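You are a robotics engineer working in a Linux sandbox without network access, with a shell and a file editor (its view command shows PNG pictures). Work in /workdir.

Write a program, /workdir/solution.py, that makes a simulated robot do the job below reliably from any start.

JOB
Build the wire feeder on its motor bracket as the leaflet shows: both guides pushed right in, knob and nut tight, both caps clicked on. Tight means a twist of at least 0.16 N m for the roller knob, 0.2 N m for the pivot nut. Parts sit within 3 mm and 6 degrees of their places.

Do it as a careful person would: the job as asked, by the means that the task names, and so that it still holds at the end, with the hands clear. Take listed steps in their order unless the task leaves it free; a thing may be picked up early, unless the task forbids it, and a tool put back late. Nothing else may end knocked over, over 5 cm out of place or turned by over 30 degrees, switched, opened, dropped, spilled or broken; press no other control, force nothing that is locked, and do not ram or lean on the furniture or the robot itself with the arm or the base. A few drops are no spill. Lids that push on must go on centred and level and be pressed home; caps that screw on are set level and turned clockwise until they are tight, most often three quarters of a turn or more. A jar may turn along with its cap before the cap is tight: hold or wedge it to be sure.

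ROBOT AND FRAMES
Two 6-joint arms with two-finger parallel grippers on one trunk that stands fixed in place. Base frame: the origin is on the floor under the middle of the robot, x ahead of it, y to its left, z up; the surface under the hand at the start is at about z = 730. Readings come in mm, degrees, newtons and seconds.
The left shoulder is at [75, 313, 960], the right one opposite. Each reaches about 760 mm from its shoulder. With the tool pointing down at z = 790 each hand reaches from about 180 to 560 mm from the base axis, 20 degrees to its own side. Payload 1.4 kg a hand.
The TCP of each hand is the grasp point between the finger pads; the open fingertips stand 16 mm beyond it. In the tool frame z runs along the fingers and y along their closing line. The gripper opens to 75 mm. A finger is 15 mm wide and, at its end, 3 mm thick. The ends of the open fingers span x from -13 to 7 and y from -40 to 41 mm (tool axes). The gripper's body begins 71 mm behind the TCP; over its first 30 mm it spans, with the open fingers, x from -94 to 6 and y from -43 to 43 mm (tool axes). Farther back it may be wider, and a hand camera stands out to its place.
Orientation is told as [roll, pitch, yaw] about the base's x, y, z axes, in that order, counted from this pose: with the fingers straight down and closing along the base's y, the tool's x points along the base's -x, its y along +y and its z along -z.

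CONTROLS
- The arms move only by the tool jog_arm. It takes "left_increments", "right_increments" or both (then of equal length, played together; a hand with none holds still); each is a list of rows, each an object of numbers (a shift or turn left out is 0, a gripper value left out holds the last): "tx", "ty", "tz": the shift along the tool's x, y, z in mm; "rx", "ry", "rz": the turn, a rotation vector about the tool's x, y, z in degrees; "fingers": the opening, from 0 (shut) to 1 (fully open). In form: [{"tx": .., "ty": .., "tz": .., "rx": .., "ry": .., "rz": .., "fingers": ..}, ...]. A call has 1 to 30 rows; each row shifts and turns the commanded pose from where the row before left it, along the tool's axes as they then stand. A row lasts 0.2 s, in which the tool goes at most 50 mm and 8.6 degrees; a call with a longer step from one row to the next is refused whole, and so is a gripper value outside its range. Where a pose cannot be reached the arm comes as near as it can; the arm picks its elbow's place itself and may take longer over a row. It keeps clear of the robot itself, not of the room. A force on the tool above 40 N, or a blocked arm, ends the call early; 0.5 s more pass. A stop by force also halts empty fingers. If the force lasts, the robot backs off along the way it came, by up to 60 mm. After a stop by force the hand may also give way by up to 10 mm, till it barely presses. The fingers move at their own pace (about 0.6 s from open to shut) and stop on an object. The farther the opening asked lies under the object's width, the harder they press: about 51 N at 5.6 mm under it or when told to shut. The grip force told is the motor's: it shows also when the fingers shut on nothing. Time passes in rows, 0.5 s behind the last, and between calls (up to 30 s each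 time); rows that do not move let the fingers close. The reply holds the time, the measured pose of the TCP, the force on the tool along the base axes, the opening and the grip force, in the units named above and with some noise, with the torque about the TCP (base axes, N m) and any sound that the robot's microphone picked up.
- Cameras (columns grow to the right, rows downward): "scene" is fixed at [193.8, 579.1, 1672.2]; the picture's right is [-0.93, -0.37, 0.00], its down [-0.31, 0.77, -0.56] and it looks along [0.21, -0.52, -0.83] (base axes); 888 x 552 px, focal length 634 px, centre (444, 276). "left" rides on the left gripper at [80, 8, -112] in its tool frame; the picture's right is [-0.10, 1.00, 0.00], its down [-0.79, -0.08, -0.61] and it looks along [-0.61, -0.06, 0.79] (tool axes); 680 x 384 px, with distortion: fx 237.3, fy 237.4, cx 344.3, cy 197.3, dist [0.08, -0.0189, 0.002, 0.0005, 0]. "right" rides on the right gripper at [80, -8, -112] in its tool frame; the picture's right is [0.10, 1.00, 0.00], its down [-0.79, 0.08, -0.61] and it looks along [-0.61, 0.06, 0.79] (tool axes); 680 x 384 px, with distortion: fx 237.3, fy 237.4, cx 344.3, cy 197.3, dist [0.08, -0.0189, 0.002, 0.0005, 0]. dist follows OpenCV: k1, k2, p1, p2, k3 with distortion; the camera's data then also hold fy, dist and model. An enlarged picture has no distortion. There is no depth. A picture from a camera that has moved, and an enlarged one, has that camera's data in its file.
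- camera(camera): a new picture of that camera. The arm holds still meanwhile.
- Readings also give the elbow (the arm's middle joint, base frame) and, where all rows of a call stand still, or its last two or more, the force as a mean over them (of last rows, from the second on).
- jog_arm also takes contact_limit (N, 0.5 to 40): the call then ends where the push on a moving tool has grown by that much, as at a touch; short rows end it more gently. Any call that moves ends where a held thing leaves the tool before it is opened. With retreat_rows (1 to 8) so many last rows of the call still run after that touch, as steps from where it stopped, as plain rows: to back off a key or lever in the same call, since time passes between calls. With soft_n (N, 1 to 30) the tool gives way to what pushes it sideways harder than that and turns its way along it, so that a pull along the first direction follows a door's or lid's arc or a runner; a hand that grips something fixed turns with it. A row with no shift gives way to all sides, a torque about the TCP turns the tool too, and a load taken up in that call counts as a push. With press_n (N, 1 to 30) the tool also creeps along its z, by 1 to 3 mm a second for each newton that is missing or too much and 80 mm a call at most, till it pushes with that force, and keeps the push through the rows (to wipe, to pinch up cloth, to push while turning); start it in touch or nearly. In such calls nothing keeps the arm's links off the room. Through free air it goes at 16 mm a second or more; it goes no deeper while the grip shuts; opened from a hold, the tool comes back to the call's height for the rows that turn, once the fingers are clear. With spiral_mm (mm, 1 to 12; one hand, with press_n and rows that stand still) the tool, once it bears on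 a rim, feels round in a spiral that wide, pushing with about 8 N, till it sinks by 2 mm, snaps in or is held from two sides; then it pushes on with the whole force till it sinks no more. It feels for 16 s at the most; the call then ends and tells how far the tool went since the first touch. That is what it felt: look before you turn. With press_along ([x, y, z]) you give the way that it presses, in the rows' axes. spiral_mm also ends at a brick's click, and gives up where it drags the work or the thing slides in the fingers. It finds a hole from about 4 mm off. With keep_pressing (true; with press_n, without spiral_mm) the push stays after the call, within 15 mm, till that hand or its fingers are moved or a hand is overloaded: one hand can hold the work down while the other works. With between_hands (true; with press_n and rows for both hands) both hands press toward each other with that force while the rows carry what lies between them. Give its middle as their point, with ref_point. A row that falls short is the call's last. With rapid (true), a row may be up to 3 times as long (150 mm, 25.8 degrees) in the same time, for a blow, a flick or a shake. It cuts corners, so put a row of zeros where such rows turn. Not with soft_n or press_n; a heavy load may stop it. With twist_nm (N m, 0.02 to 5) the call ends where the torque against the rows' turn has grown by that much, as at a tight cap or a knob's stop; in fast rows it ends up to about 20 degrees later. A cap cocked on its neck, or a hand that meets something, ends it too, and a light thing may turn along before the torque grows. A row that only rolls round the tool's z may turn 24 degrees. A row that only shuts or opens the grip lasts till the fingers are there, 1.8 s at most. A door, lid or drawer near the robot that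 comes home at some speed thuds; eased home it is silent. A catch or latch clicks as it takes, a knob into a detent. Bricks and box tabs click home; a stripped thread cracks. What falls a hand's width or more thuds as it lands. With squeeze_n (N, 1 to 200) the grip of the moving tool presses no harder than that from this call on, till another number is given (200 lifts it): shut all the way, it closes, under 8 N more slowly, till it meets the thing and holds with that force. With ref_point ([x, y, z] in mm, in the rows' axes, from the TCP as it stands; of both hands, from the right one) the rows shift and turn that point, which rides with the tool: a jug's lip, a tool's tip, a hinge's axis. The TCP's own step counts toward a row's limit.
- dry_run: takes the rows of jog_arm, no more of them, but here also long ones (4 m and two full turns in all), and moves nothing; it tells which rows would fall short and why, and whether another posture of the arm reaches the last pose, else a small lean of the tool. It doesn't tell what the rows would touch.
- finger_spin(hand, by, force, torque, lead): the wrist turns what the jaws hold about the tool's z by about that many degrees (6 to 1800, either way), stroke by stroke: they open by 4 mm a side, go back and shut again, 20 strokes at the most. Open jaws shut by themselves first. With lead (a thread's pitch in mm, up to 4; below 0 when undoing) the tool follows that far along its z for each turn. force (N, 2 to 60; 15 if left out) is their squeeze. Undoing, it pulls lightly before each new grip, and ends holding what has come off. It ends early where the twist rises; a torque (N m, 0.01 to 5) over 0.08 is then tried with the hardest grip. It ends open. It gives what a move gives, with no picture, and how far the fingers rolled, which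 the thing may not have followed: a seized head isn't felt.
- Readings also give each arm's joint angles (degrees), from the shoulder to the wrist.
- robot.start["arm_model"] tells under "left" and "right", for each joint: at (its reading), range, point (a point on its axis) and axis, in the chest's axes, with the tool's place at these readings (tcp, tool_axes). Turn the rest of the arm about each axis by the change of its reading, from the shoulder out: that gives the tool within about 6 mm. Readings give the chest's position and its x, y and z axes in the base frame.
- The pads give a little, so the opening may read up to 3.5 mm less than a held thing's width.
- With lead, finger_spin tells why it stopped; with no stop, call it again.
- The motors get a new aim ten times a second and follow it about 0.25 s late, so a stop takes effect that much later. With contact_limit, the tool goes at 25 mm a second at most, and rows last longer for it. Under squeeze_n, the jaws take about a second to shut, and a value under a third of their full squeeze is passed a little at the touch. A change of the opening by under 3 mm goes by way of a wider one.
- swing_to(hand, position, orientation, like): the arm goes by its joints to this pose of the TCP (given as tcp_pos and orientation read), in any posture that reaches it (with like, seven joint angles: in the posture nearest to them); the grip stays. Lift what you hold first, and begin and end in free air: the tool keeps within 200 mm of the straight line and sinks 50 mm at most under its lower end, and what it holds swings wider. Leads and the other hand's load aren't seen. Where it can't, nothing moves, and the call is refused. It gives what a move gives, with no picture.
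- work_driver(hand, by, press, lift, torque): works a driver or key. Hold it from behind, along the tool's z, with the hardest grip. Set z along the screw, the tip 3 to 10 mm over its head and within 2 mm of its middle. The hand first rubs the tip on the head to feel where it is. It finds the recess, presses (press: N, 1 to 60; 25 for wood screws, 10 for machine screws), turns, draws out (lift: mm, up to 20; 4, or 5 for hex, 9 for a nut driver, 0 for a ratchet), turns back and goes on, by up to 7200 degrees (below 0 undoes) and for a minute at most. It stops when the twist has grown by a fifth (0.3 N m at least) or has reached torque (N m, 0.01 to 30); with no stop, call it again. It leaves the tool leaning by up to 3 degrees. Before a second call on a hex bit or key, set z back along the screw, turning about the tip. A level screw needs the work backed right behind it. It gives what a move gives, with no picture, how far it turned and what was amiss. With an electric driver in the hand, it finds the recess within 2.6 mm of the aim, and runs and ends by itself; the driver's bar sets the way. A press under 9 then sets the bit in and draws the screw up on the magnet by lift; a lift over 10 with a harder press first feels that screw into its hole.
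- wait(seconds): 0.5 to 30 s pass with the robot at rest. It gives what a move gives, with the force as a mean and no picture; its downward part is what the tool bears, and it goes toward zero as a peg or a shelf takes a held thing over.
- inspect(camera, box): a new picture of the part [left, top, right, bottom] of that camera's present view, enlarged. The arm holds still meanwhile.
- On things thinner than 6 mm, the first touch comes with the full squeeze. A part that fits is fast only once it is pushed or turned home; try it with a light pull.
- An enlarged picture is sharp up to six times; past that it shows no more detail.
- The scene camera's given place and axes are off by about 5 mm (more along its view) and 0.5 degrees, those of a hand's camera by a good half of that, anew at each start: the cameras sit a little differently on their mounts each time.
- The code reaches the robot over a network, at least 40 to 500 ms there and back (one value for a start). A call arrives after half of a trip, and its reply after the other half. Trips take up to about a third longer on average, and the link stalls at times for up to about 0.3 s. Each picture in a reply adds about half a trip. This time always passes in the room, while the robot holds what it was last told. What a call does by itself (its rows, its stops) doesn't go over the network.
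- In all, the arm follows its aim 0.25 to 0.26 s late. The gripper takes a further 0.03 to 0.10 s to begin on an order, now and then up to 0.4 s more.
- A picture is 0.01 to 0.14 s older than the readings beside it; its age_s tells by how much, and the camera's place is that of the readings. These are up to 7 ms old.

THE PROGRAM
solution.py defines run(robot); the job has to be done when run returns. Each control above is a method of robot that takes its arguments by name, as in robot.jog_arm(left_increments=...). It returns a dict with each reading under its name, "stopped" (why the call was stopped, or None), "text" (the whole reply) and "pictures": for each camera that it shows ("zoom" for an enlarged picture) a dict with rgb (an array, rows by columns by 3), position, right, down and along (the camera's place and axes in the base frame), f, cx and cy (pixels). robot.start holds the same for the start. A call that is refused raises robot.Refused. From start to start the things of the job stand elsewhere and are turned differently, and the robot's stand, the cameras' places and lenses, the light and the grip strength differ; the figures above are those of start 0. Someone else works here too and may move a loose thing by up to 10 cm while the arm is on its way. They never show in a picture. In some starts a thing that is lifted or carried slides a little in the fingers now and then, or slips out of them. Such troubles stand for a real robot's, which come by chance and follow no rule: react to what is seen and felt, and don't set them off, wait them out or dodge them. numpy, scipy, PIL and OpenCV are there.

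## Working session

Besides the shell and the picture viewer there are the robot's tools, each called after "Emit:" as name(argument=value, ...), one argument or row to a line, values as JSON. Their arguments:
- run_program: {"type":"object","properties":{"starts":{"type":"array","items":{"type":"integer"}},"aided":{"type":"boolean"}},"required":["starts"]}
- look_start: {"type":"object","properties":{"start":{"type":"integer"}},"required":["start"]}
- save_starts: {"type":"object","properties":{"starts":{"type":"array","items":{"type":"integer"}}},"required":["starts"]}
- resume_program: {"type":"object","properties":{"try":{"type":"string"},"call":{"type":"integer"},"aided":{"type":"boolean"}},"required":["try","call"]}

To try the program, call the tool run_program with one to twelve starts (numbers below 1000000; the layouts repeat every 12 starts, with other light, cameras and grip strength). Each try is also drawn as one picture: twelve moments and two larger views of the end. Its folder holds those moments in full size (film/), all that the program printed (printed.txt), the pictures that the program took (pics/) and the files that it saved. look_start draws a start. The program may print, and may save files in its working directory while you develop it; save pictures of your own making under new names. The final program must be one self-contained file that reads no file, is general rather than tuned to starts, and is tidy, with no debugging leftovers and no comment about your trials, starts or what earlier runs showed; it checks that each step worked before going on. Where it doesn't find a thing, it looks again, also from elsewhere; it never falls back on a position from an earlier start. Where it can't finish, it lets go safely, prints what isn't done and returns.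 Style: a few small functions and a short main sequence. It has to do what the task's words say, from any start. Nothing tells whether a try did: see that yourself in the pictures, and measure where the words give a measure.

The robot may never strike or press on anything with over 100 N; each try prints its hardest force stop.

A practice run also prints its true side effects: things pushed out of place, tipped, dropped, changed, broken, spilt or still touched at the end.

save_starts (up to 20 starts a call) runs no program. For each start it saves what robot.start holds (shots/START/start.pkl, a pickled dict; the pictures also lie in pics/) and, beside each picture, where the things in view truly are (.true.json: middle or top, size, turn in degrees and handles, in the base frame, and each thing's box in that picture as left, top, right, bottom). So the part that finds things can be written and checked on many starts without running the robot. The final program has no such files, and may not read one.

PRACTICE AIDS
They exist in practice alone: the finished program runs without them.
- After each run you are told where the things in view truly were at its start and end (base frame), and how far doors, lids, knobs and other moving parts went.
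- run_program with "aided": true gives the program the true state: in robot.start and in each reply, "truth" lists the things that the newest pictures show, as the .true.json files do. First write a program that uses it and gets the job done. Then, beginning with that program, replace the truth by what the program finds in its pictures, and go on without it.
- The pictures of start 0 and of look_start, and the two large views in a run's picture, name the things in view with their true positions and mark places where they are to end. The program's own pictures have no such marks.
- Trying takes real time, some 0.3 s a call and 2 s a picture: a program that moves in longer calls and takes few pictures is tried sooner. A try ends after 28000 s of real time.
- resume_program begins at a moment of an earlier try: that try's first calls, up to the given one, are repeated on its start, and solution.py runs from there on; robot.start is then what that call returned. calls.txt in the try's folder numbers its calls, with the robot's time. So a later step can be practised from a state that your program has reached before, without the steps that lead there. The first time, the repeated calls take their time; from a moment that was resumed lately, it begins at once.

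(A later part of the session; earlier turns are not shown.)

```bash
cd /workdir/dev; cat src/10_shapes.py src/20_things.py src/30_fit.py src/35_search.py
```

```text
# ---------------------------------------------------------------------------------------------- shapes

class Shape:
    """Convex solids, and the edges by which a camera knows them.

    An edge sample is a point, its tangent, two normals of which one must face the eye, and one that must not.
    A cone is kept as its frame and end circles, since its outline depends on the view.
    """

    def __init__(self, solids=(), edges=np.zeros((0, 5, 3)), cones=()):
        self.solids, self.edges, self.cones = list(solids), edges, list(cones)

    def __add__(self, other):
        return Shape(self.solids + other.solids, np.vstack([self.edges, other.edges]), self.cones + other.cones)

    def at(self, pose):
        edges = self.edges @ pose[:3, :3].T
        edges[:, 0] += pose[:3, 3]
        back = inv(pose)
        solids = [(carry(pose, corners), planes @ back) for corners, planes in self.solids]
        return Shape(solids, edges, [(pose @ frame, *ends) for frame, *ends in self.cones])

    def plain(self):
        """The same solids without their edges."""
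        return Shape(self.solids)

    def corners(self):
        return np.vstack([solid[0] for solid in self.solids])

    def hides(self, points, eye):
        """Which of the points cannot be seen from the eye."""
        hidden = np.zeros(len(points), bool)
        for _, planes in self.solids:
            start = planes[:, :3] @ points.T + planes[:, 3:] + 0.1
            end = (planes[:, :3] @ eye + planes[:, 3] + 0.1)[:, None]
            crossing = start / (start - end + 1e-9)
            enters = np.where(start > 0, np.where(end > 0, 2, crossing), 0).max(0)
            hidden |= enters < np.where(end > 0, crossing, 1).min(0)
        return hidden

    def distance(self, points, limit):
        """About how far each point is from the shape, up to the limit; below zero inside it."""
        flat = points.reshape(-1, 3)
        nearest = np.full(len(flat), limit, float)
        for corners, planes in self.solids:
            near = np.arange(len(flat))
            for axis in (2, 1, 0):
                along = flat[near, axis]
                near = near[(along > corners[:, axis].min() - limit) & (along < corners[:, axis].max() + limit)]
            nearest[near] = np.minimum(nearest[near], (flat[near] @ planes[:, :3].T + planes[:, 3]).max(1))
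        return nearest.reshape(points.shape[:-1])

    def outline(self, eye):
        """Points and tangents of the edges and rounded outlines that face the eye."""
        facing = np.einsum('nij,nj->in', self.edges[:, 2:], unit(eye - self.edges[:, 0]))
        samples = [self.edges[(facing[:2].max(0) > 0.1) & (facing[2] <= 0.1), :2]]
        for frame, z0, r0, z1, r1 in self.cones:
            x, y, z = (eye - frame[:3, 3]) @ frame[:3, :3]
            graze = (r0 + (r1 - r0) * (z - z0) / (z1 - z0)) / np.hypot(x, y)
            for side in (-1, 1) if abs(graze) < 0.8 else ():
                angle = np.arctan2(y, x) + side * np.arccos(graze)
                out = np.array([np.cos(angle), np.sin(angle), 0])
                samples.append(line(*carry(frame, [r0 * out + z0 * Z, r1 * out + z1 * Z])).edges[:, :2])
        samples = np.vstack(samples)
        return samples[:, 0], samples[:, 1]


def edge(points, tangents, face, other_face, away=0):
    return Shape(edges=np.stack(np.broadcast_arrays(points, tangents, face, other_face, away), 1))


def line(start, end, face=Z, other_face=Z, away=0):
    span = np.subtract(end, start)
    count = int(min(norm(span) * 1.25, 3.1 * norm(span) ** 0.5))
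    return edge(start + np.outer(np.arange(1, count + 1) / (count + 1), span), unit(span), face, other_face, away)


def spokes(count):
    angles = np.arange(count) * 2 * np.pi / count
    return np.c_[np.cos(angles), np.sin(angles), np.zeros(count)]


def ring(z, radius, face=Z, rim=False):
    """A circle round the z axis: a mark on a flat face or, as a rim, that face's outer edge."""
    out = spokes(int(17.1 * radius ** 0.5))
    return edge(radius * out + z * Z, np.cross(Z, out), face, out if rim else face)


def solid(corners):
    corners = np.array(corners, float)
    return Shape([(corners, np.unique(ConvexHull(corners).equations.round(5), axis=0))])


def box(xs, ys, zs):
    corners = np.array(list(itertools.product(xs, ys, zs)), float)
    shape = solid(corners)
    for a, b in itertools.combinations(corners, 2):
        if np.count_nonzero(a - b) == 1:
            shape += line(a, b, *np.diag(np.sign(a - corners.mean(0)))[a == b])
    return shape


def bevelled_box(xs, ys, zs, bevel, dark=False):
    """A box with cut edges; of a dark one only the outline shows."""
    corners = np.array(list(itertools.product(xs, ys, zs)), float)
    outward = np.sign(corners - corners.mean(0))
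    inner = corners - bevel * outward
    shape = solid(np.vstack([inner + bevel * outward * axis for axis in (X, Y, Z)]))
    for a, b in itertools.combinations(range(8), 2):
        faces = np.diag(outward[a])[outward[a] == outward[b]]
        for face in faces if len(faces) == 2 else ():
            cut = unit(faces.sum(0))
            for normals in ((face, face, cut), (cut, cut, face)) if dark else [(face, cut)]:
                shape += line(inner[a] + bevel * face, inner[b] + bevel * face, *normals)
    return shape


def cone(z0, r0, z1, r1, rims=(True, True)):
    shape = solid(np.vstack([r0 * spokes(16) + z0 * Z, r1 * spokes(16) + z1 * Z]))
    for z, radius, face in itertools.compress(((z0, r0, -Z), (z1, r1, Z)), rims):
        shape += ring(z, radius, face, rim=True)
    return shape + Shape(cones=[(HERE, z0, r0, z1, r1)])


def cylinder(z0, z1, radius, rims=(True, True)):
    return cone(z0, radius, z1, radius, rims)


def joined(shapes):
    return sum(shapes, Shape())
# ---------------------------------------------------------------------------------------------- the things

SHAFT, PIVOT, LEVER_POST = shift(0, -36, 0), shift(-45, 16, 0), shift(47, -46, 0)
WOOD, GREEN, GREY, YELLOW, RED, BLUE, DARK, HIDDEN = range(8)
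BEARING_PIN = shift(45, -23, 0)
NO_RIM, LOWER_RIM, UPPER_RIM = (False, False), (True, False), (False, True)


def plates_shape():
    """The dark body of the bracket; its origin lies on the table under its middle, and x runs from IN to OUT."""
    base = bevelled_box((-85, 85), (-80, 80), (0, 3.5), 0.5, dark=True)
    base += joined(ring(4, 3.33).at(shift(x, y, 0)) for x in (-74, 74) for y in (-68, 68))
    stand = box((-28, 28), (-64, -8), (4, 58)) + box((-55, 57), (59, 63), (4, 58)) + box((-57, 57), (-62, 62), (46, 58))
    plate = bevelled_box((-59.93, 59.93), (-64.93, 64.93), (58, 65.8), 1.63, dark=True)
    plate += joined(ring(66, 3.87).at(shift(x, y, 0)) for x, y in ((-24, -54), (24, -54), (-20, 52), (20, 52)))
    stops = box((-15, 20), (25, 29), (65, 74)) + box((37, 57), (46, 54), (65, 80))
    return base + stand.plain() + plate + stops.plain()


def fittings_shape():
    """The guide blocks and the posts on the bracket."""
    block = box((43.9, 60.1), (-9.06, 9.06), (63, 85))
    block += (ring(43.9, 4.35, -Z) + ring(60.1, 4.35)).at(shift(0, 0, 78) @ turn(Y, 90))
    blocks = joined(block.at(shift(0, -20, 0) @ turn(Z, angle)) for angle in (0, 180))
    shaft = cylinder(66, 71, 7.95, UPPER_RIM) + cylinder(72, 81.6, 4.9, UPPER_RIM) + cylinder(82, 93.5, 3).plain()
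    pivot = cylinder(66, 79, 3.9, NO_RIM) + cylinder(79, 89.5, 3).plain()
    post = cylinder(66, 85.1, 6.95) + cone(85.1, 6.95, 86.1, 6.1, UPPER_RIM)
    post += cylinder(86, 100.85, 2.9, UPPER_RIM) + cone(100.85, 2.9, 102.1, 1.9, UPPER_RIM)
    return blocks + shaft.at(SHAFT) + pivot.at(PIVOT) + post.at(LEVER_POST)


def underside(*circles):
    return joined(ring(z, radius, -Z) for z, radius in circles)


def guide_shape():
    head = cylinder(0.3, 15.2, 7) + cone(15.2, 7, 16, 6.3, NO_RIM) + ring(16, 2.7)
    return head + cylinder(-29, 0.3, 4, NO_RIM) + cone(-38, 1.7, -29, 4, LOWER_RIM)


def roller_shape():
    body = cylinder(0.75, 11.25, 15) + cone(11.25, 15, 12, 14.4, UPPER_RIM) + ring(12, 5.96)
    groove = ring(4.6, 15, rim=True) + ring(6.5, 15, rim=True)
    return body + groove + cone(0, 14.4, 0.75, 15, NO_RIM)


def knob_shape():
    top = cylinder(14, 16.1, 12.7) + cone(16.1, 12.7, 17, 12, UPPER_RIM)
    return underside((0, 3.9), (5.1, 12.7)) + cylinder(0, 5.5, 8, LOWER_RIM) + cylinder(5.5, 13.3, 13.5) + top


def arm_shape():
    hub = cylinder(0, 14, 9) + ring(14, 4.7) + underside((0, 4.7))
    bar = bevelled_box((5, 102), (-7, 7), (0, 13.9), 1.5) + bevelled_box((34, 56), (-31.6, -5), (0, 7), 1.5)
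    pin = cylinder(7, 23.7, 4, UPPER_RIM) + cone(23.7, 4, 25, 2.77, UPPER_RIM)
    fork = bevelled_box((82, 102), (-7.1, 7.1), (13.9, 21), 1)
    fork += joined(bevelled_box(prong, (-7.1, 7.1), (21, 29.1), 1) for prong in ((82, 88.4), (96, 102)))
    return hub + bar + pin.at(BEARING_PIN) + fork


def nut_shape():
    top = cone(14.2, 12.5, 15, 11.9, UPPER_RIM) + ring(15, 3.94)
    return underside((0, 3.9), (5, 11.8)) + cylinder(0, 5, 7, LOWER_RIM) + cylinder(5, 14.2, 12.5) + top


def bearing_shape():
    rings = ((9, 11.05), (8.4, 10.45), (8.4, 6.5), (9, 6), (9, 4.9), (8.4, 4.38))
    face = ring(9, 12.38, rim=True) + joined(ring(z, radius) for z, radius in rings)
    body = cone(0, 12.4, 0.53, 13, NO_RIM) + cylinder(0.53, 8.37, 13)
    return body + face + underside(*((9 - z, radius) for z, radius in rings))


def cap_shape(bore):
    groove = ring(8.23, 7.19, rim=True) + ring(9.63, 7.19, rim=True)
    mouth = underside((-0.8, 6.7), (-0.8, bore + 0.5), (0, bore))
    return mouth + cylinder(0, 11, 7.19) + groove + cone(11, 7.19, 12, 6.43, UPPER_RIM)


def lever_shape():
    """The tension lever; its origin lies under its eye, and its rod runs along x."""
    face = ring(8, 6.9, rim=True) + ring(8, 3.93) + ring(7.2, 3.34)
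    eye = cylinder(0.1, 7.1, 7.45) + face + underside((0, 3.93))
    rod = cylinder(6, 72, 2.35, NO_RIM) + cylinder(72, 73.2, 6.95) + cylinder(73.2, 81.4, 5.8).plain()
    knob = cone(81.4, 9.1, 82.25, 9.97, LOWER_RIM) + cylinder(82.25, 110.8, 9.97)
    return eye + (rod + knob).at(shift(0, 0, 4) @ turn(Y, 90))


class Hold:
    """A round or flat-sided stretch of a part, along the z of a frame, where the pads may take it."""

    def __init__(self, width, start, end, frame=HERE, flat=False):
        self.width, self.ends, self.frame, self.flat = width, np.outer([start, end], Z), frame, flat
        self.middle = carry(frame, self.ends.mean(0))


@dataclass(eq=False)
class Part:
    """A part, which goes onto its seat along its own -z."""
    name: str
    shape: Shape
    colour: int
    seat: np.ndarray            # its place on the bracket
    travel: float               # from the first touch to the seat
    holds: list                 # it is put on by the first; a second serves to lay it down better
    clicks: bool = False        # it snaps on
    round: bool = True          # its turn about z does not matter
    play: float = 9.0           # or else how far that turn may be off when it is put on
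    height: float = 0.0         # given if it fits either way up
    torque: float = 0.0         # given if it screws on
    rides: str = ''             # the part that carries its seat
    clamps: str = ''            # the part that can no longer swing once it is tight
    pose: np.ndarray = None     # where it was last seen or let go
    sure: float = 0.0           # how sure it is that it lies there
    room: float = 12.0          # by how much more than its width the fingers may open there
    fast: bool = False          # it has been felt to be tight, or has clicked
    tried: list = field(default_factory=list)   # hands and tool poses with which it has been gripped, and a weight

    def __post_init__(self):
        middles = [corners.mean(0) for corners, _ in self.shape.solids]
        volumes = [ConvexHull(corners).volume for corners, _ in self.shape.solids]
        self.home, self.hold = self.seat, self.holds[0]
        self.corners = self.shape.corners()
        self.size = np.ptp(self.corners, axis=0).max()
        self.middle = np.average(middles, 0, volumes)
        self.mark = middles[np.argmax(volumes)] if self.colour == RED else self.middle

    @property
    def width(self):
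        return self.hold.width


def leaflet():
    """The parts in the order in which they go on."""
    arm, lever = PIVOT @ shift(0, 0, 66) @ turn(Z, 0.5), LEVER_POST @ shift(0, 0, 86) @ turn(Z, 90)
    tab = Hold(22.5, 15, 27, shift(45, 0, 3.5) @ turn(X, 90) @ turn(Z, 90), flat=True)
    handle = Hold(20, 84, 96, shift(0, 0, 4) @ turn(Y, 90))
    return [
        Part('inlet guide', guide_shape(), BLUE, shift(-60, -20, 78) @ turn(Y, -90), 38, [Hold(14, 6, 16)]),
        Part('outlet guide', guide_shape(), YELLOW, shift(60, -20, 78) @ turn(Y, 90), 38, [Hold(14, 6, 16)]),
        Part('drive roller', roller_shape(), GREY, SHAFT @ shift(0, 0, 72), 22, [Hold(30, 1, 11)], height=12),
        Part('roller knob', knob_shape(), GREY, SHAFT @ shift(0, 0, 84), 10, [Hold(27, 5, 14)], torque=0.16),
        Part('pressure arm', arm_shape(), GREY, arm, 24, [Hold(18.8, 1, 13), tab], round=False),
        Part('pivot nut', nut_shape(), YELLOW, PIVOT @ shift(0, 0, 80), 10, [Hold(25, 5, 14)], torque=0.2,
             clamps='pressure arm'),
        Part('pressure bearing', bearing_shape(), RED, arm @ BEARING_PIN @ shift(0, 0, 7), 18, [Hold(26, 0.5, 8.5)],
             height=9, rides='pressure arm'),
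        Part('bearing cap', cap_shape(4.2), GREY, arm @ BEARING_PIN @ shift(0, 0, 17), 8, [Hold(14, 1, 11)],
             clicks=True, rides='pressure arm'),
        Part('tension lever', lever_shape(), RED, lever, 16, [Hold(15, 0.5, 7.5), handle], round=False, play=3.5, height=8),
        Part('lever cap', cap_shape(3.2), YELLOW, LEVER_POST @ shift(0, 0, 95), 7, [Hold(14, 1, 11)], clicks=True),
    ]


def finger_sections(opening):
    """Corners of a finger's cross-sections in the tool's frame, from its tip to its root."""
    sections = ((16, -5.5, 6.2, 3), (-13, -33, 5.8, 8.5), (-52, -95, 5.8, 26), (-71, -95, 5.8, 26))
    return np.array([[(x, opening / 2 + y, z) for x in (back, front) for y in (0, thick)]
                     for z, back, front, thick in sections])


def fingers_shape(opening):
    sections = finger_sections(opening)
    fingers = joined(solid(np.vstack(sections[k:k + 2]) * [1, side, 1]) for k in (0, 1) for side in (-1, 1))
    return fingers + solid(list(itertools.product((-94, 6), (-50, 50), (-100, -62))))


def finger_edges(opening):
    """The edges of the fingers that their own camera sees."""
    edges = np.array([[(5, 0, 16), (-5, 0, 16)], [(-6.84, -0.35, 14), (-33.2, 0.91, -14)],
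                      [(5.59, 3.27, 14), (5.61, 7.69, -10.9)], [(5.61, 7.69, -10.9), (5.47, 20, -40)],
                      [(6.15, 0, 15.5), (6.15, 2.5, 15.5)]]) + opening / 2 * Y
    return joined(line(*(ends * [1, side, 1]), X, X) for ends in edges for side in (-1, 1))
# ---------------------------------------------------------------------------------------------- edge fitting

class Picture:
    """An enlarged, and so undistorted, picture with the camera's pose and the fingers that cover part of it."""

    def __init__(self, data, camera, cover):
        self.camera, self.cover = camera, cover
        self.rgb = data['rgb'].astype(np.float32)
        self.focal = data['f']
        self.centre = np.array([data['cx'], data['cy']]) - 0.5
        self.size = np.array(self.rgb.shape[1::-1])

    def project(self, points):
        return points[..., :2] / np.maximum(points[..., 2:], 1.0) * self.focal + self.centre

    def on_level(self, pixel, height):
        """The point at this height that the pixel shows."""
        ray = self.camera[:3, :3] @ [*(pixel - self.centre), self.focal]
        return self.camera[:3, 3] + ray * (height - self.camera[2, 3]) / min(ray[2], -1)

    def scale_on_table(self):
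        """Pixels per mm where the middle of the picture meets the table."""
        return max(0.5, self.focal / carry(inv(self.camera), self.on_level(self.size / 2, TABLE))[2])

    def silhouette(self, shape, margin):
        """The pixels that show the shape or come within `margin` mm of it."""
        mask = np.zeros(self.rgb.shape[:2], np.uint8)
        for corners, _ in shape.solids:
            seen = carry(inv(self.camera), corners)
            if seen[:, 2].min() > 5:
                outline = cv2.convexHull(self.project(seen).round().astype(np.int32))
                cv2.fillConvexPoly(mask, outline, 1)
                cv2.polylines(mask, [outline], True, 1, 1 + int(2 * margin * self.focal / seen[:, 2].max()))
        return mask > 0

    def shows(self, pixels, margin=2):
        return np.all((pixels > margin) & (pixels < self.size - 1 - margin), -1)

    def steps_across(self, pixels, normals, reach):
        """Offsets and strengths (0 to 1) of the colour steps on short lines through the pixels."""
        pace = max(1.0, reach / 10)
        offsets = np.arange(-np.ceil(reach / pace) - 2, np.ceil(reach / pace) + 3) * pace
        smooth = cv2.GaussianBlur(self.rgb, (0, 0), 0.8 * pace)
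        lines = pixels[:, None] + offsets[:, None] * normals[:, None]
        beside = 1.5 * pace * normals[:, None, ::-1] * [1, -1]
        colours = sum(cv2.remap(smooth, (lines + k * beside).astype(np.float32), None, cv2.INTER_LINEAR,
                                borderMode=cv2.BORDER_REPLICATE) for k in (-1, 0, 1)) / 3
        slope = norm(colours[:, 2:] - colours[:, :-2], axis=2)
        before, here, after = slope[:, :-2], slope[:, 1:-1], slope[:, 2:]
        strength = np.where((here > before) & (here >= after), np.maximum(here - 5, 0), 0)
        finer = np.clip(0.5 * (after - before) / np.maximum(2 * here - before - after, 1e-6), -1, 1)
        return offsets[2:-2] + finer * pace, strength / (strength + 20)


def visible_edges(shape, pose, picture, cover, most=np.inf):
    """The edge samples that the picture shows, their pixels and normals, and the share of the shape that is in view.

    The pose and the cover are given in the camera's frame.
    """
    eye = inv(pose)[:3, 3]
    points, tangents = shape.outline(eye)
    kept = np.flatnonzero(picture.shows(picture.project(carry(pose, points))))
    stride = 1 + int(len(kept) / most)
    kept = kept[::stride][~cover.hides(carry(pose, points[kept[::stride]]), np.zeros(3))]
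    share = stride * len(kept) / len(points)
    kept = kept[~shape.hides(points[kept], eye)]
    pixels = picture.project(carry(pose, points[kept]))
    along = unit(picture.project(carry(pose, points[kept] + 0.1 * tangents[kept])) - pixels)
    return points[kept], pixels, along[:, ::-1] * [1, -1], share


class EdgeSearch:
    """The colour steps that a picture has near each of some edge samples."""

    def __init__(self, picture, samples, pose, reach):
        self.picture = picture
        self.points, self.pixels, self.normals = samples
        self.scale = picture.focal / carry(pose, self.points)[:, 2:]
        usual = np.median(self.scale)
        offsets, self.strengths = picture.steps_across(self.pixels, self.normals * self.scale / usual, max(3, reach * usual))
        self.offsets = offsets * self.scale / usual

    def match(self, pose, spread):
        """For each sample: how far its likeliest edge lies (mm), its weight, and how a small step moves it."""
        seen = carry(pose, self.points)
        gaps = self.offsets - np.sum((self.picture.project(seen) - self.pixels) * self.normals, 1, keepdims=True)
        likely = self.strengths * np.exp(-0.5 * (gaps / np.maximum(spread * self.scale, 0.6)) ** 2)
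        best = np.arange(len(gaps)), likely.argmax(1)
        push = np.c_[self.normals, -np.sum(self.normals * seen[:, :2], 1) / seen[:, 2]]
        push = (push * self.picture.focal / seen[:, 2:] / self.scale) @ pose[:3, :3]
        return (gaps / self.scale)[best], likely[best], np.c_[push, np.radians(np.cross(self.points, push))]


def fit_edges(shape, guess, picture, reach, doubt, cover):
    """Moves a shape onto the picture's edges; returns its pose, how well it fits (0 to 1) and how much it explains.

    `reach` is how far off the edges may lie, `doubt` how far off the guess may be along and about the shape's
    own axes, and `cover` what else stands before the camera.
    """
    pose = guess
    hold = np.diag(1 / np.square(doubt, dtype=float))
    for span in np.geomspace(reach, 0.6, 2 + int(np.log2(reach / 0.6))):
        *samples, _ = visible_edges(shape, pose, picture, cover)
        if len(samples[0]) < 10:
            return guess, 0.0, 0.0
        search = EdgeSearch(picture, samples, pose, span)
        for spread in span * np.array([0.6, 0.45, 0.35, 0.25]):
            gaps, weights, moves = search.match(pose, spread)
            weighted = moves.T * weights / (4 * spread) ** 2
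            strayed = to_step(inv(guess) @ pose)
            pose = pose @ from_step(np.linalg.solve(weighted @ moves + hold, weighted @ gaps - hold @ strayed))
    hits, spots = np.minimum(2 * weights, 1), search.pixels / np.median(search.scale)
    shares = 1 / KDTree(spots).query_ball_point(spots, 0.55, return_length=True)
    return pose, hits.mean(), (shares @ hits) ** 2 / shares.sum()
def edge_maps(picture, shrink, border):
    """How strongly each place of the shrunk picture looks like an edge, for eight directions."""
    small = cv2.resize(picture.rgb, None, fx=shrink, fy=shrink, interpolation=cv2.INTER_AREA)
    slope = (cv2.Sobel(small, -1, 1, 0) + 1j * cv2.Sobel(small, -1, 0, 1)) / 4
    doubled = np.sum(slope ** 2, 2)
    strength = np.maximum(np.sqrt(np.abs(doubled)) - 5, 0)
    maps = []
    for angle in np.arange(8) * np.pi / 4:
        fitting = strength / (strength + 20) * np.maximum(np.cos(np.angle(doubled) - angle), 0) ** 2
        maps.append(np.pad(cv2.GaussianBlur(cv2.dilate(fitting, np.ones((3, 3))) + fitting, (0, 0), 0.7), border))
    return np.array(maps, np.float32) / 2


def slide_onto_edges(shape, guesses, picture, slack, grain, cover):
    """Slides each guess across the view, by up to `slack`, to where it matches best; the best comes first."""
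    shrink = float(np.clip(guesses[0][2, 3] / picture.focal / grain, 0.05, 1))
    span = int(slack / grain) + 1
    windows = sliding_window_view(edge_maps(picture, shrink, span + 1), (2 * span + 1,) * 2, (1, 2))
    scored = []
    for guess in guesses:
        points, pixels, normals, share = visible_edges(shape, guess, picture, cover, most=240)
        if len(points) >= 10:
            ways = np.round(np.arctan2(normals[:, 1], normals[:, 0]) * 8 / np.pi).astype(int) % 8
            columns, rows = (pixels * shrink).astype(int).T + 1
            _, score, _, best = cv2.minMaxLoc(windows[ways, rows, columns].sum(0) / (len(points) + 5))
            across = (np.array(best) - span) / shrink * carry(guess, points)[:, 2].mean() / picture.focal
            scored.append((score * share ** 0.5, shift(*across, 0) @ guess))
    return [guess for _, guess in sorted(scored, key=lambda entry: -entry[0])]


def best_fit(shape, guesses, picture, slack, doubt, cover=Shape(), grain=0.6, tries=3):
    """The fit near one of the guesses, the likeliest first, that explains the most."""
    to_camera = inv(picture.camera)
    cover, guesses = (cover + picture.cover).at(to_camera), to_camera @ guesses
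    starts = slide_onto_edges(shape, guesses, picture, slack, grain, cover)[:tries]
    fits = [fit_edges(shape, start, picture, reach * grain, doubt, cover)
            for start, reach in [*itertools.product(starts, (2, 5)), (guesses[0], 5)]]
    pose, quality, evidence = max(fits, key=lambda fit: fit[2])
    return picture.camera @ pose, quality, evidence
```

```bash
cd /workdir/dev; cat src/45_ground.py src/50_bench.py src/60_plan.py
```

```text
# ---------------------------------------------------------------------------------------------- the table top

class Ground:
    """A map of how high the table, the boards and their cradles stand; NaN where none of them has been seen."""
    CELL, CORNER = 2.0, np.array([100, -700])

    def __init__(self):
        self.levels = np.full((350, 700), np.nan)
        self.places = np.dstack([np.moveaxis(np.indices(self.levels.shape), 0, 2) * self.CELL + self.CORNER,
                                 np.full(self.levels.shape, TABLE + 10)])
        self.filled = self.unseen = self.room = self.boards = self.tops = np.zeros(self.levels.shape)

    def learn(self, picture, colours):
        grey = np.log(picture.rgb[..., 1] + 6)
        size = picture.scale_on_table()
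        bumps = np.abs(cv2.GaussianBlur(grey, (0, 0), 0.5 * size) - cv2.GaussianBlur(grey, (0, 0), 1.2 * size)) > 0.035
        wood = ndimage.minimum_filter(colours == WOOD, 3 + int(2 * size))
        inner = ndimage.minimum_filter(colours == GREEN, int(7 * size)) & ~ndimage.maximum_filter(wood, int(20 * size))
        cradles = ndimage.maximum_filter(bumps & inner, int(4 * size))
        levels = np.select([cradles, colours == GREEN, wood], [23, 10, 0], np.nan)
        seen = carry(inv(picture.camera), self.places)
        pixels = picture.project(seen)
        shown = picture.shows(pixels) & (norm(seen, axis=2) < 520)
        found = levels[tuple(pixels[shown].round().astype(int).T[::-1])]
        self.levels[shown] = np.where(np.isnan(found), self.levels[shown], found)
        self.unseen, nearest = ndimage.distance_transform_edt(np.isnan(self.levels), self.CELL, return_indices=True)
        self.filled = self.levels[tuple(nearest)]
        self.room = sum(ndimage.distance_transform_edt((self.filled == level) & (self.unseen < 9), self.CELL)
                        for level in (0, 10))
        self.boards = ndimage.minimum_filter(np.minimum(self.filled, 10), 5)
        self.tops = self.filled + np.clip(2 * self.unseen - 40, 0, 200) * (self.places[..., 0] > 590)

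    def under(self, points, layer):
        """What a layer of the map holds under these points."""
        cells = np.clip((points[..., :2] - self.CORNER) / self.CELL + 0.5, 0, np.subtract(layer.shape, 1)).astype(int)
        return layer[cells[..., 0], cells[..., 1]]
# ---------------------------------------------------------------------------------------------- the bench

PLATE = np.array([(x, y, z) for x in (-55, 55) for y in (-58, 58) for z in (66, 85)], float)


class Bench:
    """What is known of the work: the hands, the bracket with all that is on it, and the loose parts."""

    def __init__(self, robot):
        self.hands = [Hand(robot, 'left'), Hand(robot, 'right')]
        self.busy = self.hands[0]
        self.parts, self.mounted = leaflet(), []
        self.plates, self.fittings = plates_shape(), fittings_shape()
        self.bracket, self.bracket_lost = None, True
        self.ground = Ground()

    def works(self, but=None):
        return self.fittings + joined(part.shape.plain().at(part.seat) for part in self.mounted if part is not but)

    def assembly(self, but=None):
        return self.plates + self.works(but)

    def loose(self):
        return [part for part in self.parts if part not in self.mounted]

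    def lying(self, but=None):
        return joined(part.shape.plain().at(part.pose) for part in self.loose() if part.pose is not None and part is not but)

    def obstacles(self, but=None):
        return self.assembly().plain().at(self.bracket) + self.lying(but)

    def colours(self, picture, cover=Shape()):
        return colour_map(picture, cover + self.works().at(self.bracket), self.plates.at(self.bracket))

    def make_way_for(self, hand):
        self.busy = hand
        for other in self.hands:
            if other is not hand:
                park(other)


def park(hand):
    place = hand.raised(shift(230, 440 * hand.side, 960) @ turn(Z, 40 * hand.side) @ DOWN)
    if norm(hand.pose[:3, 3] - place[:3, 3]) > 30:
        hand.travel(place)


def calibrate_mount(hand):
    """Finds where the camera sits on the hand, from how it sees the open fingers."""
    edges = finger_edges(hand.opening)
    picture = hand.snap(carry(hand.pose, edges.edges[:, 0]), 5)
    picture.cover = Shape()
    guesses = [hand.pose @ shift(x, 0, -x) for x in (0, -3, 3)]
    tool, quality, _ = best_fit(edges, guesses, picture, 10, (6, 6, 6, 0.001, 0.001, 0.001))
    log('mount', hand.name, to_step(inv(hand.pose) @ tool), quality)
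    if quality > 0.4:
        hand.mount = inv(tool) @ picture.camera


def spot_bracket(shape, picture):
    """The bracket's likeliest pose in a wide picture, and how well it fits there."""
    scale = picture.scale_on_table()
    dark = (colour_map(picture) == GREY) & (picture.rgb.mean(2) < 110)
    near, far = (cv2.blur(dark.astype(np.float32), (int(span * scale),) * 2) for span in (130, 260))
    score, best = near - 0.7 * far, (HERE, 0.0)
    for _ in range(3):
        pixel = cv2.minMaxLoc(score)[3]
        cv2.circle(score, pixel, int(60 * scale), -1, -1)
        place = picture.on_level(np.array(pixel), TABLE + 35) - 35 * Z
        guesses = [shift(place) @ turn(Z, heading) for heading in range(0, 360, 5)]
        fit = best_fit(shape, guesses, picture, 45, (15, 15, 15, 5, 5, 5), grain=2.5, tries=6)
        best = max(best, fit[:2], key=lambda fit: fit[1])
        if best[1] > 0.55:
            break
    return best


def find_bracket(bench):
    for ahead, hand in itertools.product((340, 270, 420), bench.hands):
        bench.make_way_for(hand)
        hand.travel(hand.raised(shift(ahead, 80 * hand.side, 950) @ turn(Y, -15) @ DOWN, TABLE + 165), TABLE + 165)
        area = [(ahead + x, y * hand.side, TABLE + 50) for x in (-60, 260) for y in (-220, 200)]
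        pose, quality = spot_bracket(bench.assembly(), hand.snap(area, 0))
        log('spot', pose[:3, 3], quality)
        if quality > 0.45:
            bench.bracket, bench.bracket_lost = pose, False
            return
    raise Trouble('the bracket is not to be found')


def see_bracket(bench, hand, cover=Shape(), slack=6):
    """Finds the bracket near where it was, and else further off."""
    best = HERE, 0.0
    for slack, headings in ((slack, [0]), (max(slack, 40), range(-21, 22, 3))):
        picture = hand.snap(carry(bench.bracket, PLATE), slack)
        guesses = [bench.bracket @ turn(Z, heading) for heading in headings]
        fit = best_fit(bench.assembly(), guesses, picture, slack, (9, 9, 9, 3, 3, 3), cover, grain=1 + slack / 40)
        best = max(best, fit[:2], key=lambda fit: fit[1])
        if best[1] > 0.55:
            break
    pose, quality = best
    log('bracket', hand.name, to_step(inv(bench.bracket) @ pose), quality)
    if quality < 0.38:
        bench.bracket_lost = True
        raise Trouble('the bracket is not where it was')
    bench.bracket = pose
    for part in bench.mounted:
        if not part.round:
            see_swing(bench, part, picture, cover)


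def swing_of(part):
    """How far the arm or the lever stands turned on its post, counterclockwise."""
    return to_step(inv(part.home) @ part.seat)[5]


def see_swing(bench, part, picture, cover):
    """Finds how the arm or the lever sits on its post, and moves the seats on it along."""
    cover = cover + bench.assembly(but=part).at(bench.bracket)
    guesses = [bench.bracket @ part.home @ turn(Z, angle) for angle in [swing_of(part), *np.arange(-9, 5, 1.5)]]
    pose, quality, _ = best_fit(part.shape, guesses, picture, 1, (1, 1, 1, 0.5, 0.5, 3), cover)
    log('swing', part.name, to_step(inv(bench.bracket @ part.home) @ pose), quality)
    if quality > 0.35:
        for other in bench.parts:
            if other is part or other.rides == part.name:
                other.seat = inv(bench.bracket) @ pose @ inv(part.home) @ other.home


def bracket_views(hand, bracket, count):
    """Tool poses from which the camera sees the bracket, in postures as unlike each other as can be."""
    top = carry(bracket, 70 * Z)
    heading = np.degrees(np.arctan2(top[1] - 300 * hand.side, top[0] - 60))
    poses = np.array([shift(top) @ turn(Z, heading) @ turn(Y, -lean) @ turn(X, aside) @ turn(Z, roll) @ DOWN @ shift(back)
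                      for lean in (0, 15, -15, 30) for aside in (0, -15, 15) for roll in (0, -80, 80)
                      for back in ((-20, 0, -95), (90, 0, -110))])
    poses = poses[(hand.leeway(poses) > 5) & [carry(pose, HAND_POINTS)[:, 2].min() > TABLE + 125 for pose in poses]]
    joints, chosen = joints_for(hand.root, poses) * [2, 2, 1, 1, 2, 1], [0]
    while len(chosen) < count:
        chosen.append(norm(joints[:, None] - joints[chosen], axis=2).min(1).argmax())
    return poses[[0] + sorted(chosen[1:], key=lambda k: joints[k, 5])]


def fit_offsets(bench, sightings):
    """Finds the arms' offsets with which all sightings agree on one level bracket, and the tips stay near their readings."""
    def level(place):
        return shift(place[0], place[1], TABLE) @ turn(Z, place[2])

    def misfits(values):
        errors = dict(zip(bench.hands, values[3:].reshape(2, 9)))
        gaps = [error / [15, 8, 6, 1, 1, 1, 4, 3, 4] for error in errors.values()]
        for hand, motors, seen in sightings:
            tool = tool_pose(hand.told_root + errors[hand][:3], motors + errors[hand][3:])
            gaps.append(to_step(inv(level(values) @ shift(70 * Z)) @ tool @ seen @ shift(70 * Z)) * [1, 1, 1, 3, 3, 3])
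            gaps.append((tool - tool_pose(hand.told_root, motors))[:3, 3] / 25)
        return np.concatenate(gaps)

    heading = np.degrees(np.arctan2(bench.bracket[1, 0], bench.bracket[0, 0]))
    found = least_squares(misfits, np.r_[bench.bracket[:2, 3], heading, np.zeros(18)], loss='soft_l1', f_scale=2)
    bench.bracket = level(found.x)
    for hand, error in zip(bench.hands, found.x[3:].reshape(2, 9)):
        hand.root, hand.offsets = hand.told_root + error[:3], error[3:]
    log('offsets', found.x, found.fun[18:].reshape(-1, 9)[:, :6].std(0))


def calibrate(bench):
    """Looks at the bracket with each hand in several postures, to learn how far the arms' readings are off."""
    find_bracket(bench)
    sightings = []
    for hand in bench.hands:
        bench.make_way_for(hand)
        for view in bracket_views(hand, bench.bracket, 6):
            first = all(other is not hand for other, *_ in sightings)
            hand.travel(hand.raised(view, TABLE + 165) if first else view)
            if first:
                calibrate_mount(hand)
            see_bracket(bench, hand, slack=45 if first else 20)
            sightings.append((hand, hand.motors, inv(hand.pose) @ bench.bracket))
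            fit_offsets(bench, sightings)


# ---------------------------------------------------------------------------------------------- choosing grips

SPINS = np.array([turn(Z, spin) for spin in range(0, 360, 15)])
STOPOVER_COST = 14


@functools.cache
def grips(part, hold):
    """Tool poses in the part's frame, by spin about the hold and by tilt and place of the pads, and their costs.

    A grip costs the more, the shorter the line that the pads hold, and if the fingers hide a long part's far end.
    A grip on a second hold is so safe that it takes something off the cost of the stopover.
    """
    poses = np.array([shift(point) @ turn(Y, tilt) @ DOWN @ shift(0, 0, -depth) for tilt in np.arange(-180, 180, 7.5)
                      for point in np.linspace(*hold.ends, 5)[1:-1] for depth in (11, 13)])
    x, _, z = np.moveaxis(placed(inv(poses), np.linspace(*hold.ends, 20)), -1, 0)
    held = np.clip(np.minimum(np.minimum(16 - z, 6 - x), (x - z + 21) * 0.7) / 4, 0, 1).mean(-1)
    tools = hold.frame @ SPINS[:, None] @ poses
    points = np.vstack([finger_points(0, 4, hold.width + 6, 5), BODY_POINTS])
    free = np.array([part.shape.distance(placed(row, points), 2).min(-1) > 1 for row in tools[:1 if part.round else None]])
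    free = free & ((np.abs(SPINS[:, :1, 0]) > 0.99) | (not hold.flat))
    hidden = fingers_shape(hold.width).hides(placed(inv(tools), 0.7 * part.middle[None]).reshape(-1, 3), CAMERA_PLACE)
    extra = 8 * hidden.reshape(free.shape) if hold is part.holds[0] else -8
    return tools, np.where(free, 1.2 / (held + 0.01) ** 2, np.inf) + extra


def levelled(part, pose):
    """The pose with its y level, as far as the part is round or the fingers roll it that way as they shut."""
    if part.round:
        return spun(pose, np.cross(Z, pose[:3, 2]))
    if part.height and abs(pose[2, 1]) < 0.42:
        return pose @ about(part.middle, turn(X, -np.degrees(np.arctan(pose[2, 1] / pose[2, 2]))))
    return pose


def reach_costs(hand, tools, opening, stroke, clearance):
    """What it costs to have the tool at each of these poses; infinite where it is out of reach or hits something."""
    costs = np.full(tools.shape[:-2], np.inf)
    able = (tools[..., 2, 2] < -0.55) & (np.abs(tools[..., 2, 1]) < 0.35)
    able[able] = hand.leeway(tools[able]) > 2
    tools = tools[able]
    total = (np.degrees(np.arccos(-tools[:, 2, 2].clip(-1, 1))) / 25) ** 2 + (tools[:, 2, 1] / 0.15) ** 2
    total += (16 / (hand.leeway(tools) + 3)) ** 2 + (60 / joints_for(hand.root, tools)[:, 2]) ** 3
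    for points, least, ample in ((finger_points(0, 5, opening, stroke), 0.7, 5), (BODY_POINTS, 2, 15), (SIGHT_POINTS, 0, 5)):
        gap = clearance(placed(tools, points), ample).min(-1).clip(0)
        total += np.where(gap < least, np.inf, 6 * (1 - gap / ample) ** 2)
    costs[able] = total
    return costs


def table_costs(bench, hand, part, pose, tools, obstacles, room=12):
    """What each grip costs where the part lies on the table in this pose. The map is too rough to rule one out."""
    corners, tools = carry(pose, part.corners), pose @ tools
    floor, table = corners[:, 2].min(), np.min(corners[:, 2] - bench.ground.under(corners, bench.ground.boards))
    costs = reach_costs(hand, tools, part.width, room,
                        lambda points, limit: np.minimum(obstacles.distance(points, limit), 2 * (points[..., 2] - floor + 1)))
    able = np.isfinite(costs)
    points = placed(tools[able], np.vstack([finger_points(0, 8, part.width + 8, 8), BODY_POINTS]))
    sunk = table + bench.ground.under(points, bench.ground.tops) - points[..., 2]
    costs[able] += 4 * np.clip(sunk.max(-1), 0, 8)
    return costs


def ways_up(part):
    """How the part can sit on its seat: as it is and, if it fits either way up, turned over."""
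    return [HERE, shift(part.height * Z) @ turn(X, 180)][:2 if part.height else 1]


def seat_costs(bench, hand, part, tools):
    """What each grip costs on each of the part's seats, which the hand must also be able to come up to."""
    poses = np.array([bench.bracket @ part.seat @ way_up @ tools for way_up in ways_up(part)])
    before = shift(bench.bracket[:3, :3] @ part.seat[:3, 2] * (part.travel + 10) + 5 * Z) @ poses
    costs = reach_costs(hand, poses, part.holds[0].width, 6, bench.assembly().at(bench.bracket).distance)
    return np.where(hand.leeway(before) > 1, costs, np.inf)


def any_spin(part, costs):
    return costs.min(0, keepdims=True) if part.round else costs


def free_spots(bench):
    """The roomiest places on the table to the left, in the middle and to the right, within easy reach."""
    ground = bench.ground
    for aside in (200, 0, -200):
        merit = np.minimum(ground.room, 70) - norm((ground.places[..., :2] - [370, aside]) / [25, 30], axis=2) ** 2
        cell = np.unravel_index(merit.argmax(), merit.shape)
        if ground.room[cell] > 25:
            yield np.array([*ground.places[cell][:2], TABLE + ground.filled[cell]])


class Routes:
    """The ways in which a part can get to its seat: in one grip, or laid down and taken anew in between."""

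    def __init__(self, bench, part):
        self.bench, self.part = bench, part
        self.tools, self.prices = (np.concatenate(each, 1) for each in zip(*(grips(part, hold) for hold in part.holds)))
        self.holds = np.repeat(part.holds, self.prices.shape[1] // len(part.holds))
        self.direct = np.array([any_spin(part, seat_costs(bench, hand, part, self.tools).min(0)) for hand in bench.hands])
        self.direct[..., self.holds != part.holds[0]] = np.inf

    def resting_places(self):
        """Groups of poses on free spots: first one at rest, then those from which the part topples into it."""
        part, ground, obstacles = self.part, self.bench.ground, self.bench.obstacles(but=self.part)
        rests = [levelled(part, rest) for rest in resting_turns(part)]
        upright = min(rests[0][2, 2], abs(part.pose[2, 2]) if part.height else part.pose[2, 2])
        rests = [rest for rest in rests if rest[2, 2] > upright - 0.1]
        topples = part.size < 40 or len(rests) > 1 and not part.height
        for spot, rest, heading in itertools.product(free_spots(self.bench), rests, range(0, 360, 30)):
            leans = (0, -20, 20) if topples and rest[2, 2] > -0.9 else [0]
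            poses = [laid(part, turn(Z, heading) @ turn(Y if part.round else X, lean) @ rest, spot) for lean in leans]
            corners = carry(poses[0], part.corners)
            level = np.all(ground.under(corners, ground.filled) == spot[2] - TABLE)
            if level and ground.under(corners, ground.room).min() > 10 and obstacles.distance(corners, 12).min() > 10:
                yield poses

    def stopovers(self):
        """Poses in which the part may be let go, the cost of the way on from each, and that from each grip."""
        bench, part = self.bench, self.part
        groups, obstacles = [[part.pose], *self.resting_places()], bench.obstacles(but=part)
        poses, sizes = np.vstack(groups), [len(group) for group in groups]
        at_rest = np.repeat(np.cumsum(sizes) - sizes, sizes)
        costs = np.array([[any_spin(part, table_costs(bench, hand, part, pose, self.tools, obstacles))
                           for hand in bench.hands] for pose in poses])
        onward = self.direct
        for _ in range(4):
            remaining = (costs + self.prices + onward).min((1, 2, 3))[at_rest] + STOPOVER_COST
            onward = np.minimum(self.direct, (costs.T + remaining).T.min(0))
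        return poses, remaining, onward

    def first_grip(self, *favoured):
        """The hand and the grip that begin the cheapest way. What has been tried before costs more.

        Where the part lies hemmed in, the fingers open less, and may edge another loose part aside.
        """
        bench, part = self.bench, self.part
        part.pose = levelled(part, part.pose)
        for part.room, obstacles in ((12, bench.obstacles(but=part)), (5, bench.assembly().at(bench.bracket))):
            costs = self.prices + [table_costs(bench, hand, part, part.pose, self.tools, obstacles, part.room)
                                   for hand in bench.hands]
            if np.isfinite(costs.min()):
                break
        for hand, tool, weight in part.tried + list(favoured):
            unlike = norm((part.pose @ self.tools - tool) * [1, 1, 1, 0.005], axis=(-2, -1))
            costs[bench.hands.index(hand)] += weight * np.maximum(1 - unlike, 0)
        totals = costs + self.direct
        if totals.min() > costs.min() + 4 + STOPOVER_COST:
            totals = costs + np.minimum(self.stopovers[2], 200)
        which, *grip = np.unravel_index(totals.argmin(), totals.shape)
        log('plan', part.name, totals.min(), 'direct', (costs + self.direct).min(), 'here', costs.min(), which, 'spin', grip[0] * 15, 'tilt', grip[1] % 288 // 6 * 7.5 - 180, grip[1] % 6, 'hold', grip[1] // 288)
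        if np.isinf(totals.min()):
            part.sure = 0
            raise Trouble(f'neither hand can take the {part.name} as it lies')
        part.hold = self.holds[grip[1]]
        return bench.hands[which], self.tools[tuple(grip)]

    def best_seat(self, hand):
        """The pose on its seat to which the held part is best brought, and what that costs."""
        spins = SPINS if self.part.round else SPINS[:1]
        costs = seat_costs(self.bench, hand, self.part, spins @ inv(hand.held))
        if self.part.torque:
            costs += 2 * sum(np.isinf(np.roll(costs, steps, 1)) for steps in range(1, 9))
        way_up, spin = np.unravel_index(costs.argmin(), costs.shape)
        return ways_up(self.part)[way_up] @ spins[spin], costs.min() if self.part.hold is self.holds[0] else np.inf

    def best_stopover(self, hand):
        """The tool's pose in which the held part is best laid down; a free spot is better than where it came from."""
        poses, remaining, _ = self.stopovers
        spins, obstacles = SPINS if self.part.round else SPINS[:1], self.bench.obstacles(but=self.part)
        costs = np.array([table_costs(self.bench, hand, self.part, pose, spins @ inv(hand.held) @ shift(-2 * Z), obstacles)
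                          for pose in poses]) + np.minimum(remaining, 200)[:, None]
        costs[0] += STOPOVER_COST
        if np.isinf(costs.min()):
            return hand.source
        which, spin = np.unravel_index(costs.argmin(), costs.shape)
        log('stopover', poses[which][:3, 3], poses[which][:3, 2], costs.min(), remaining[which])
        return poses[which] @ spins[spin] @ inv(hand.held)
```

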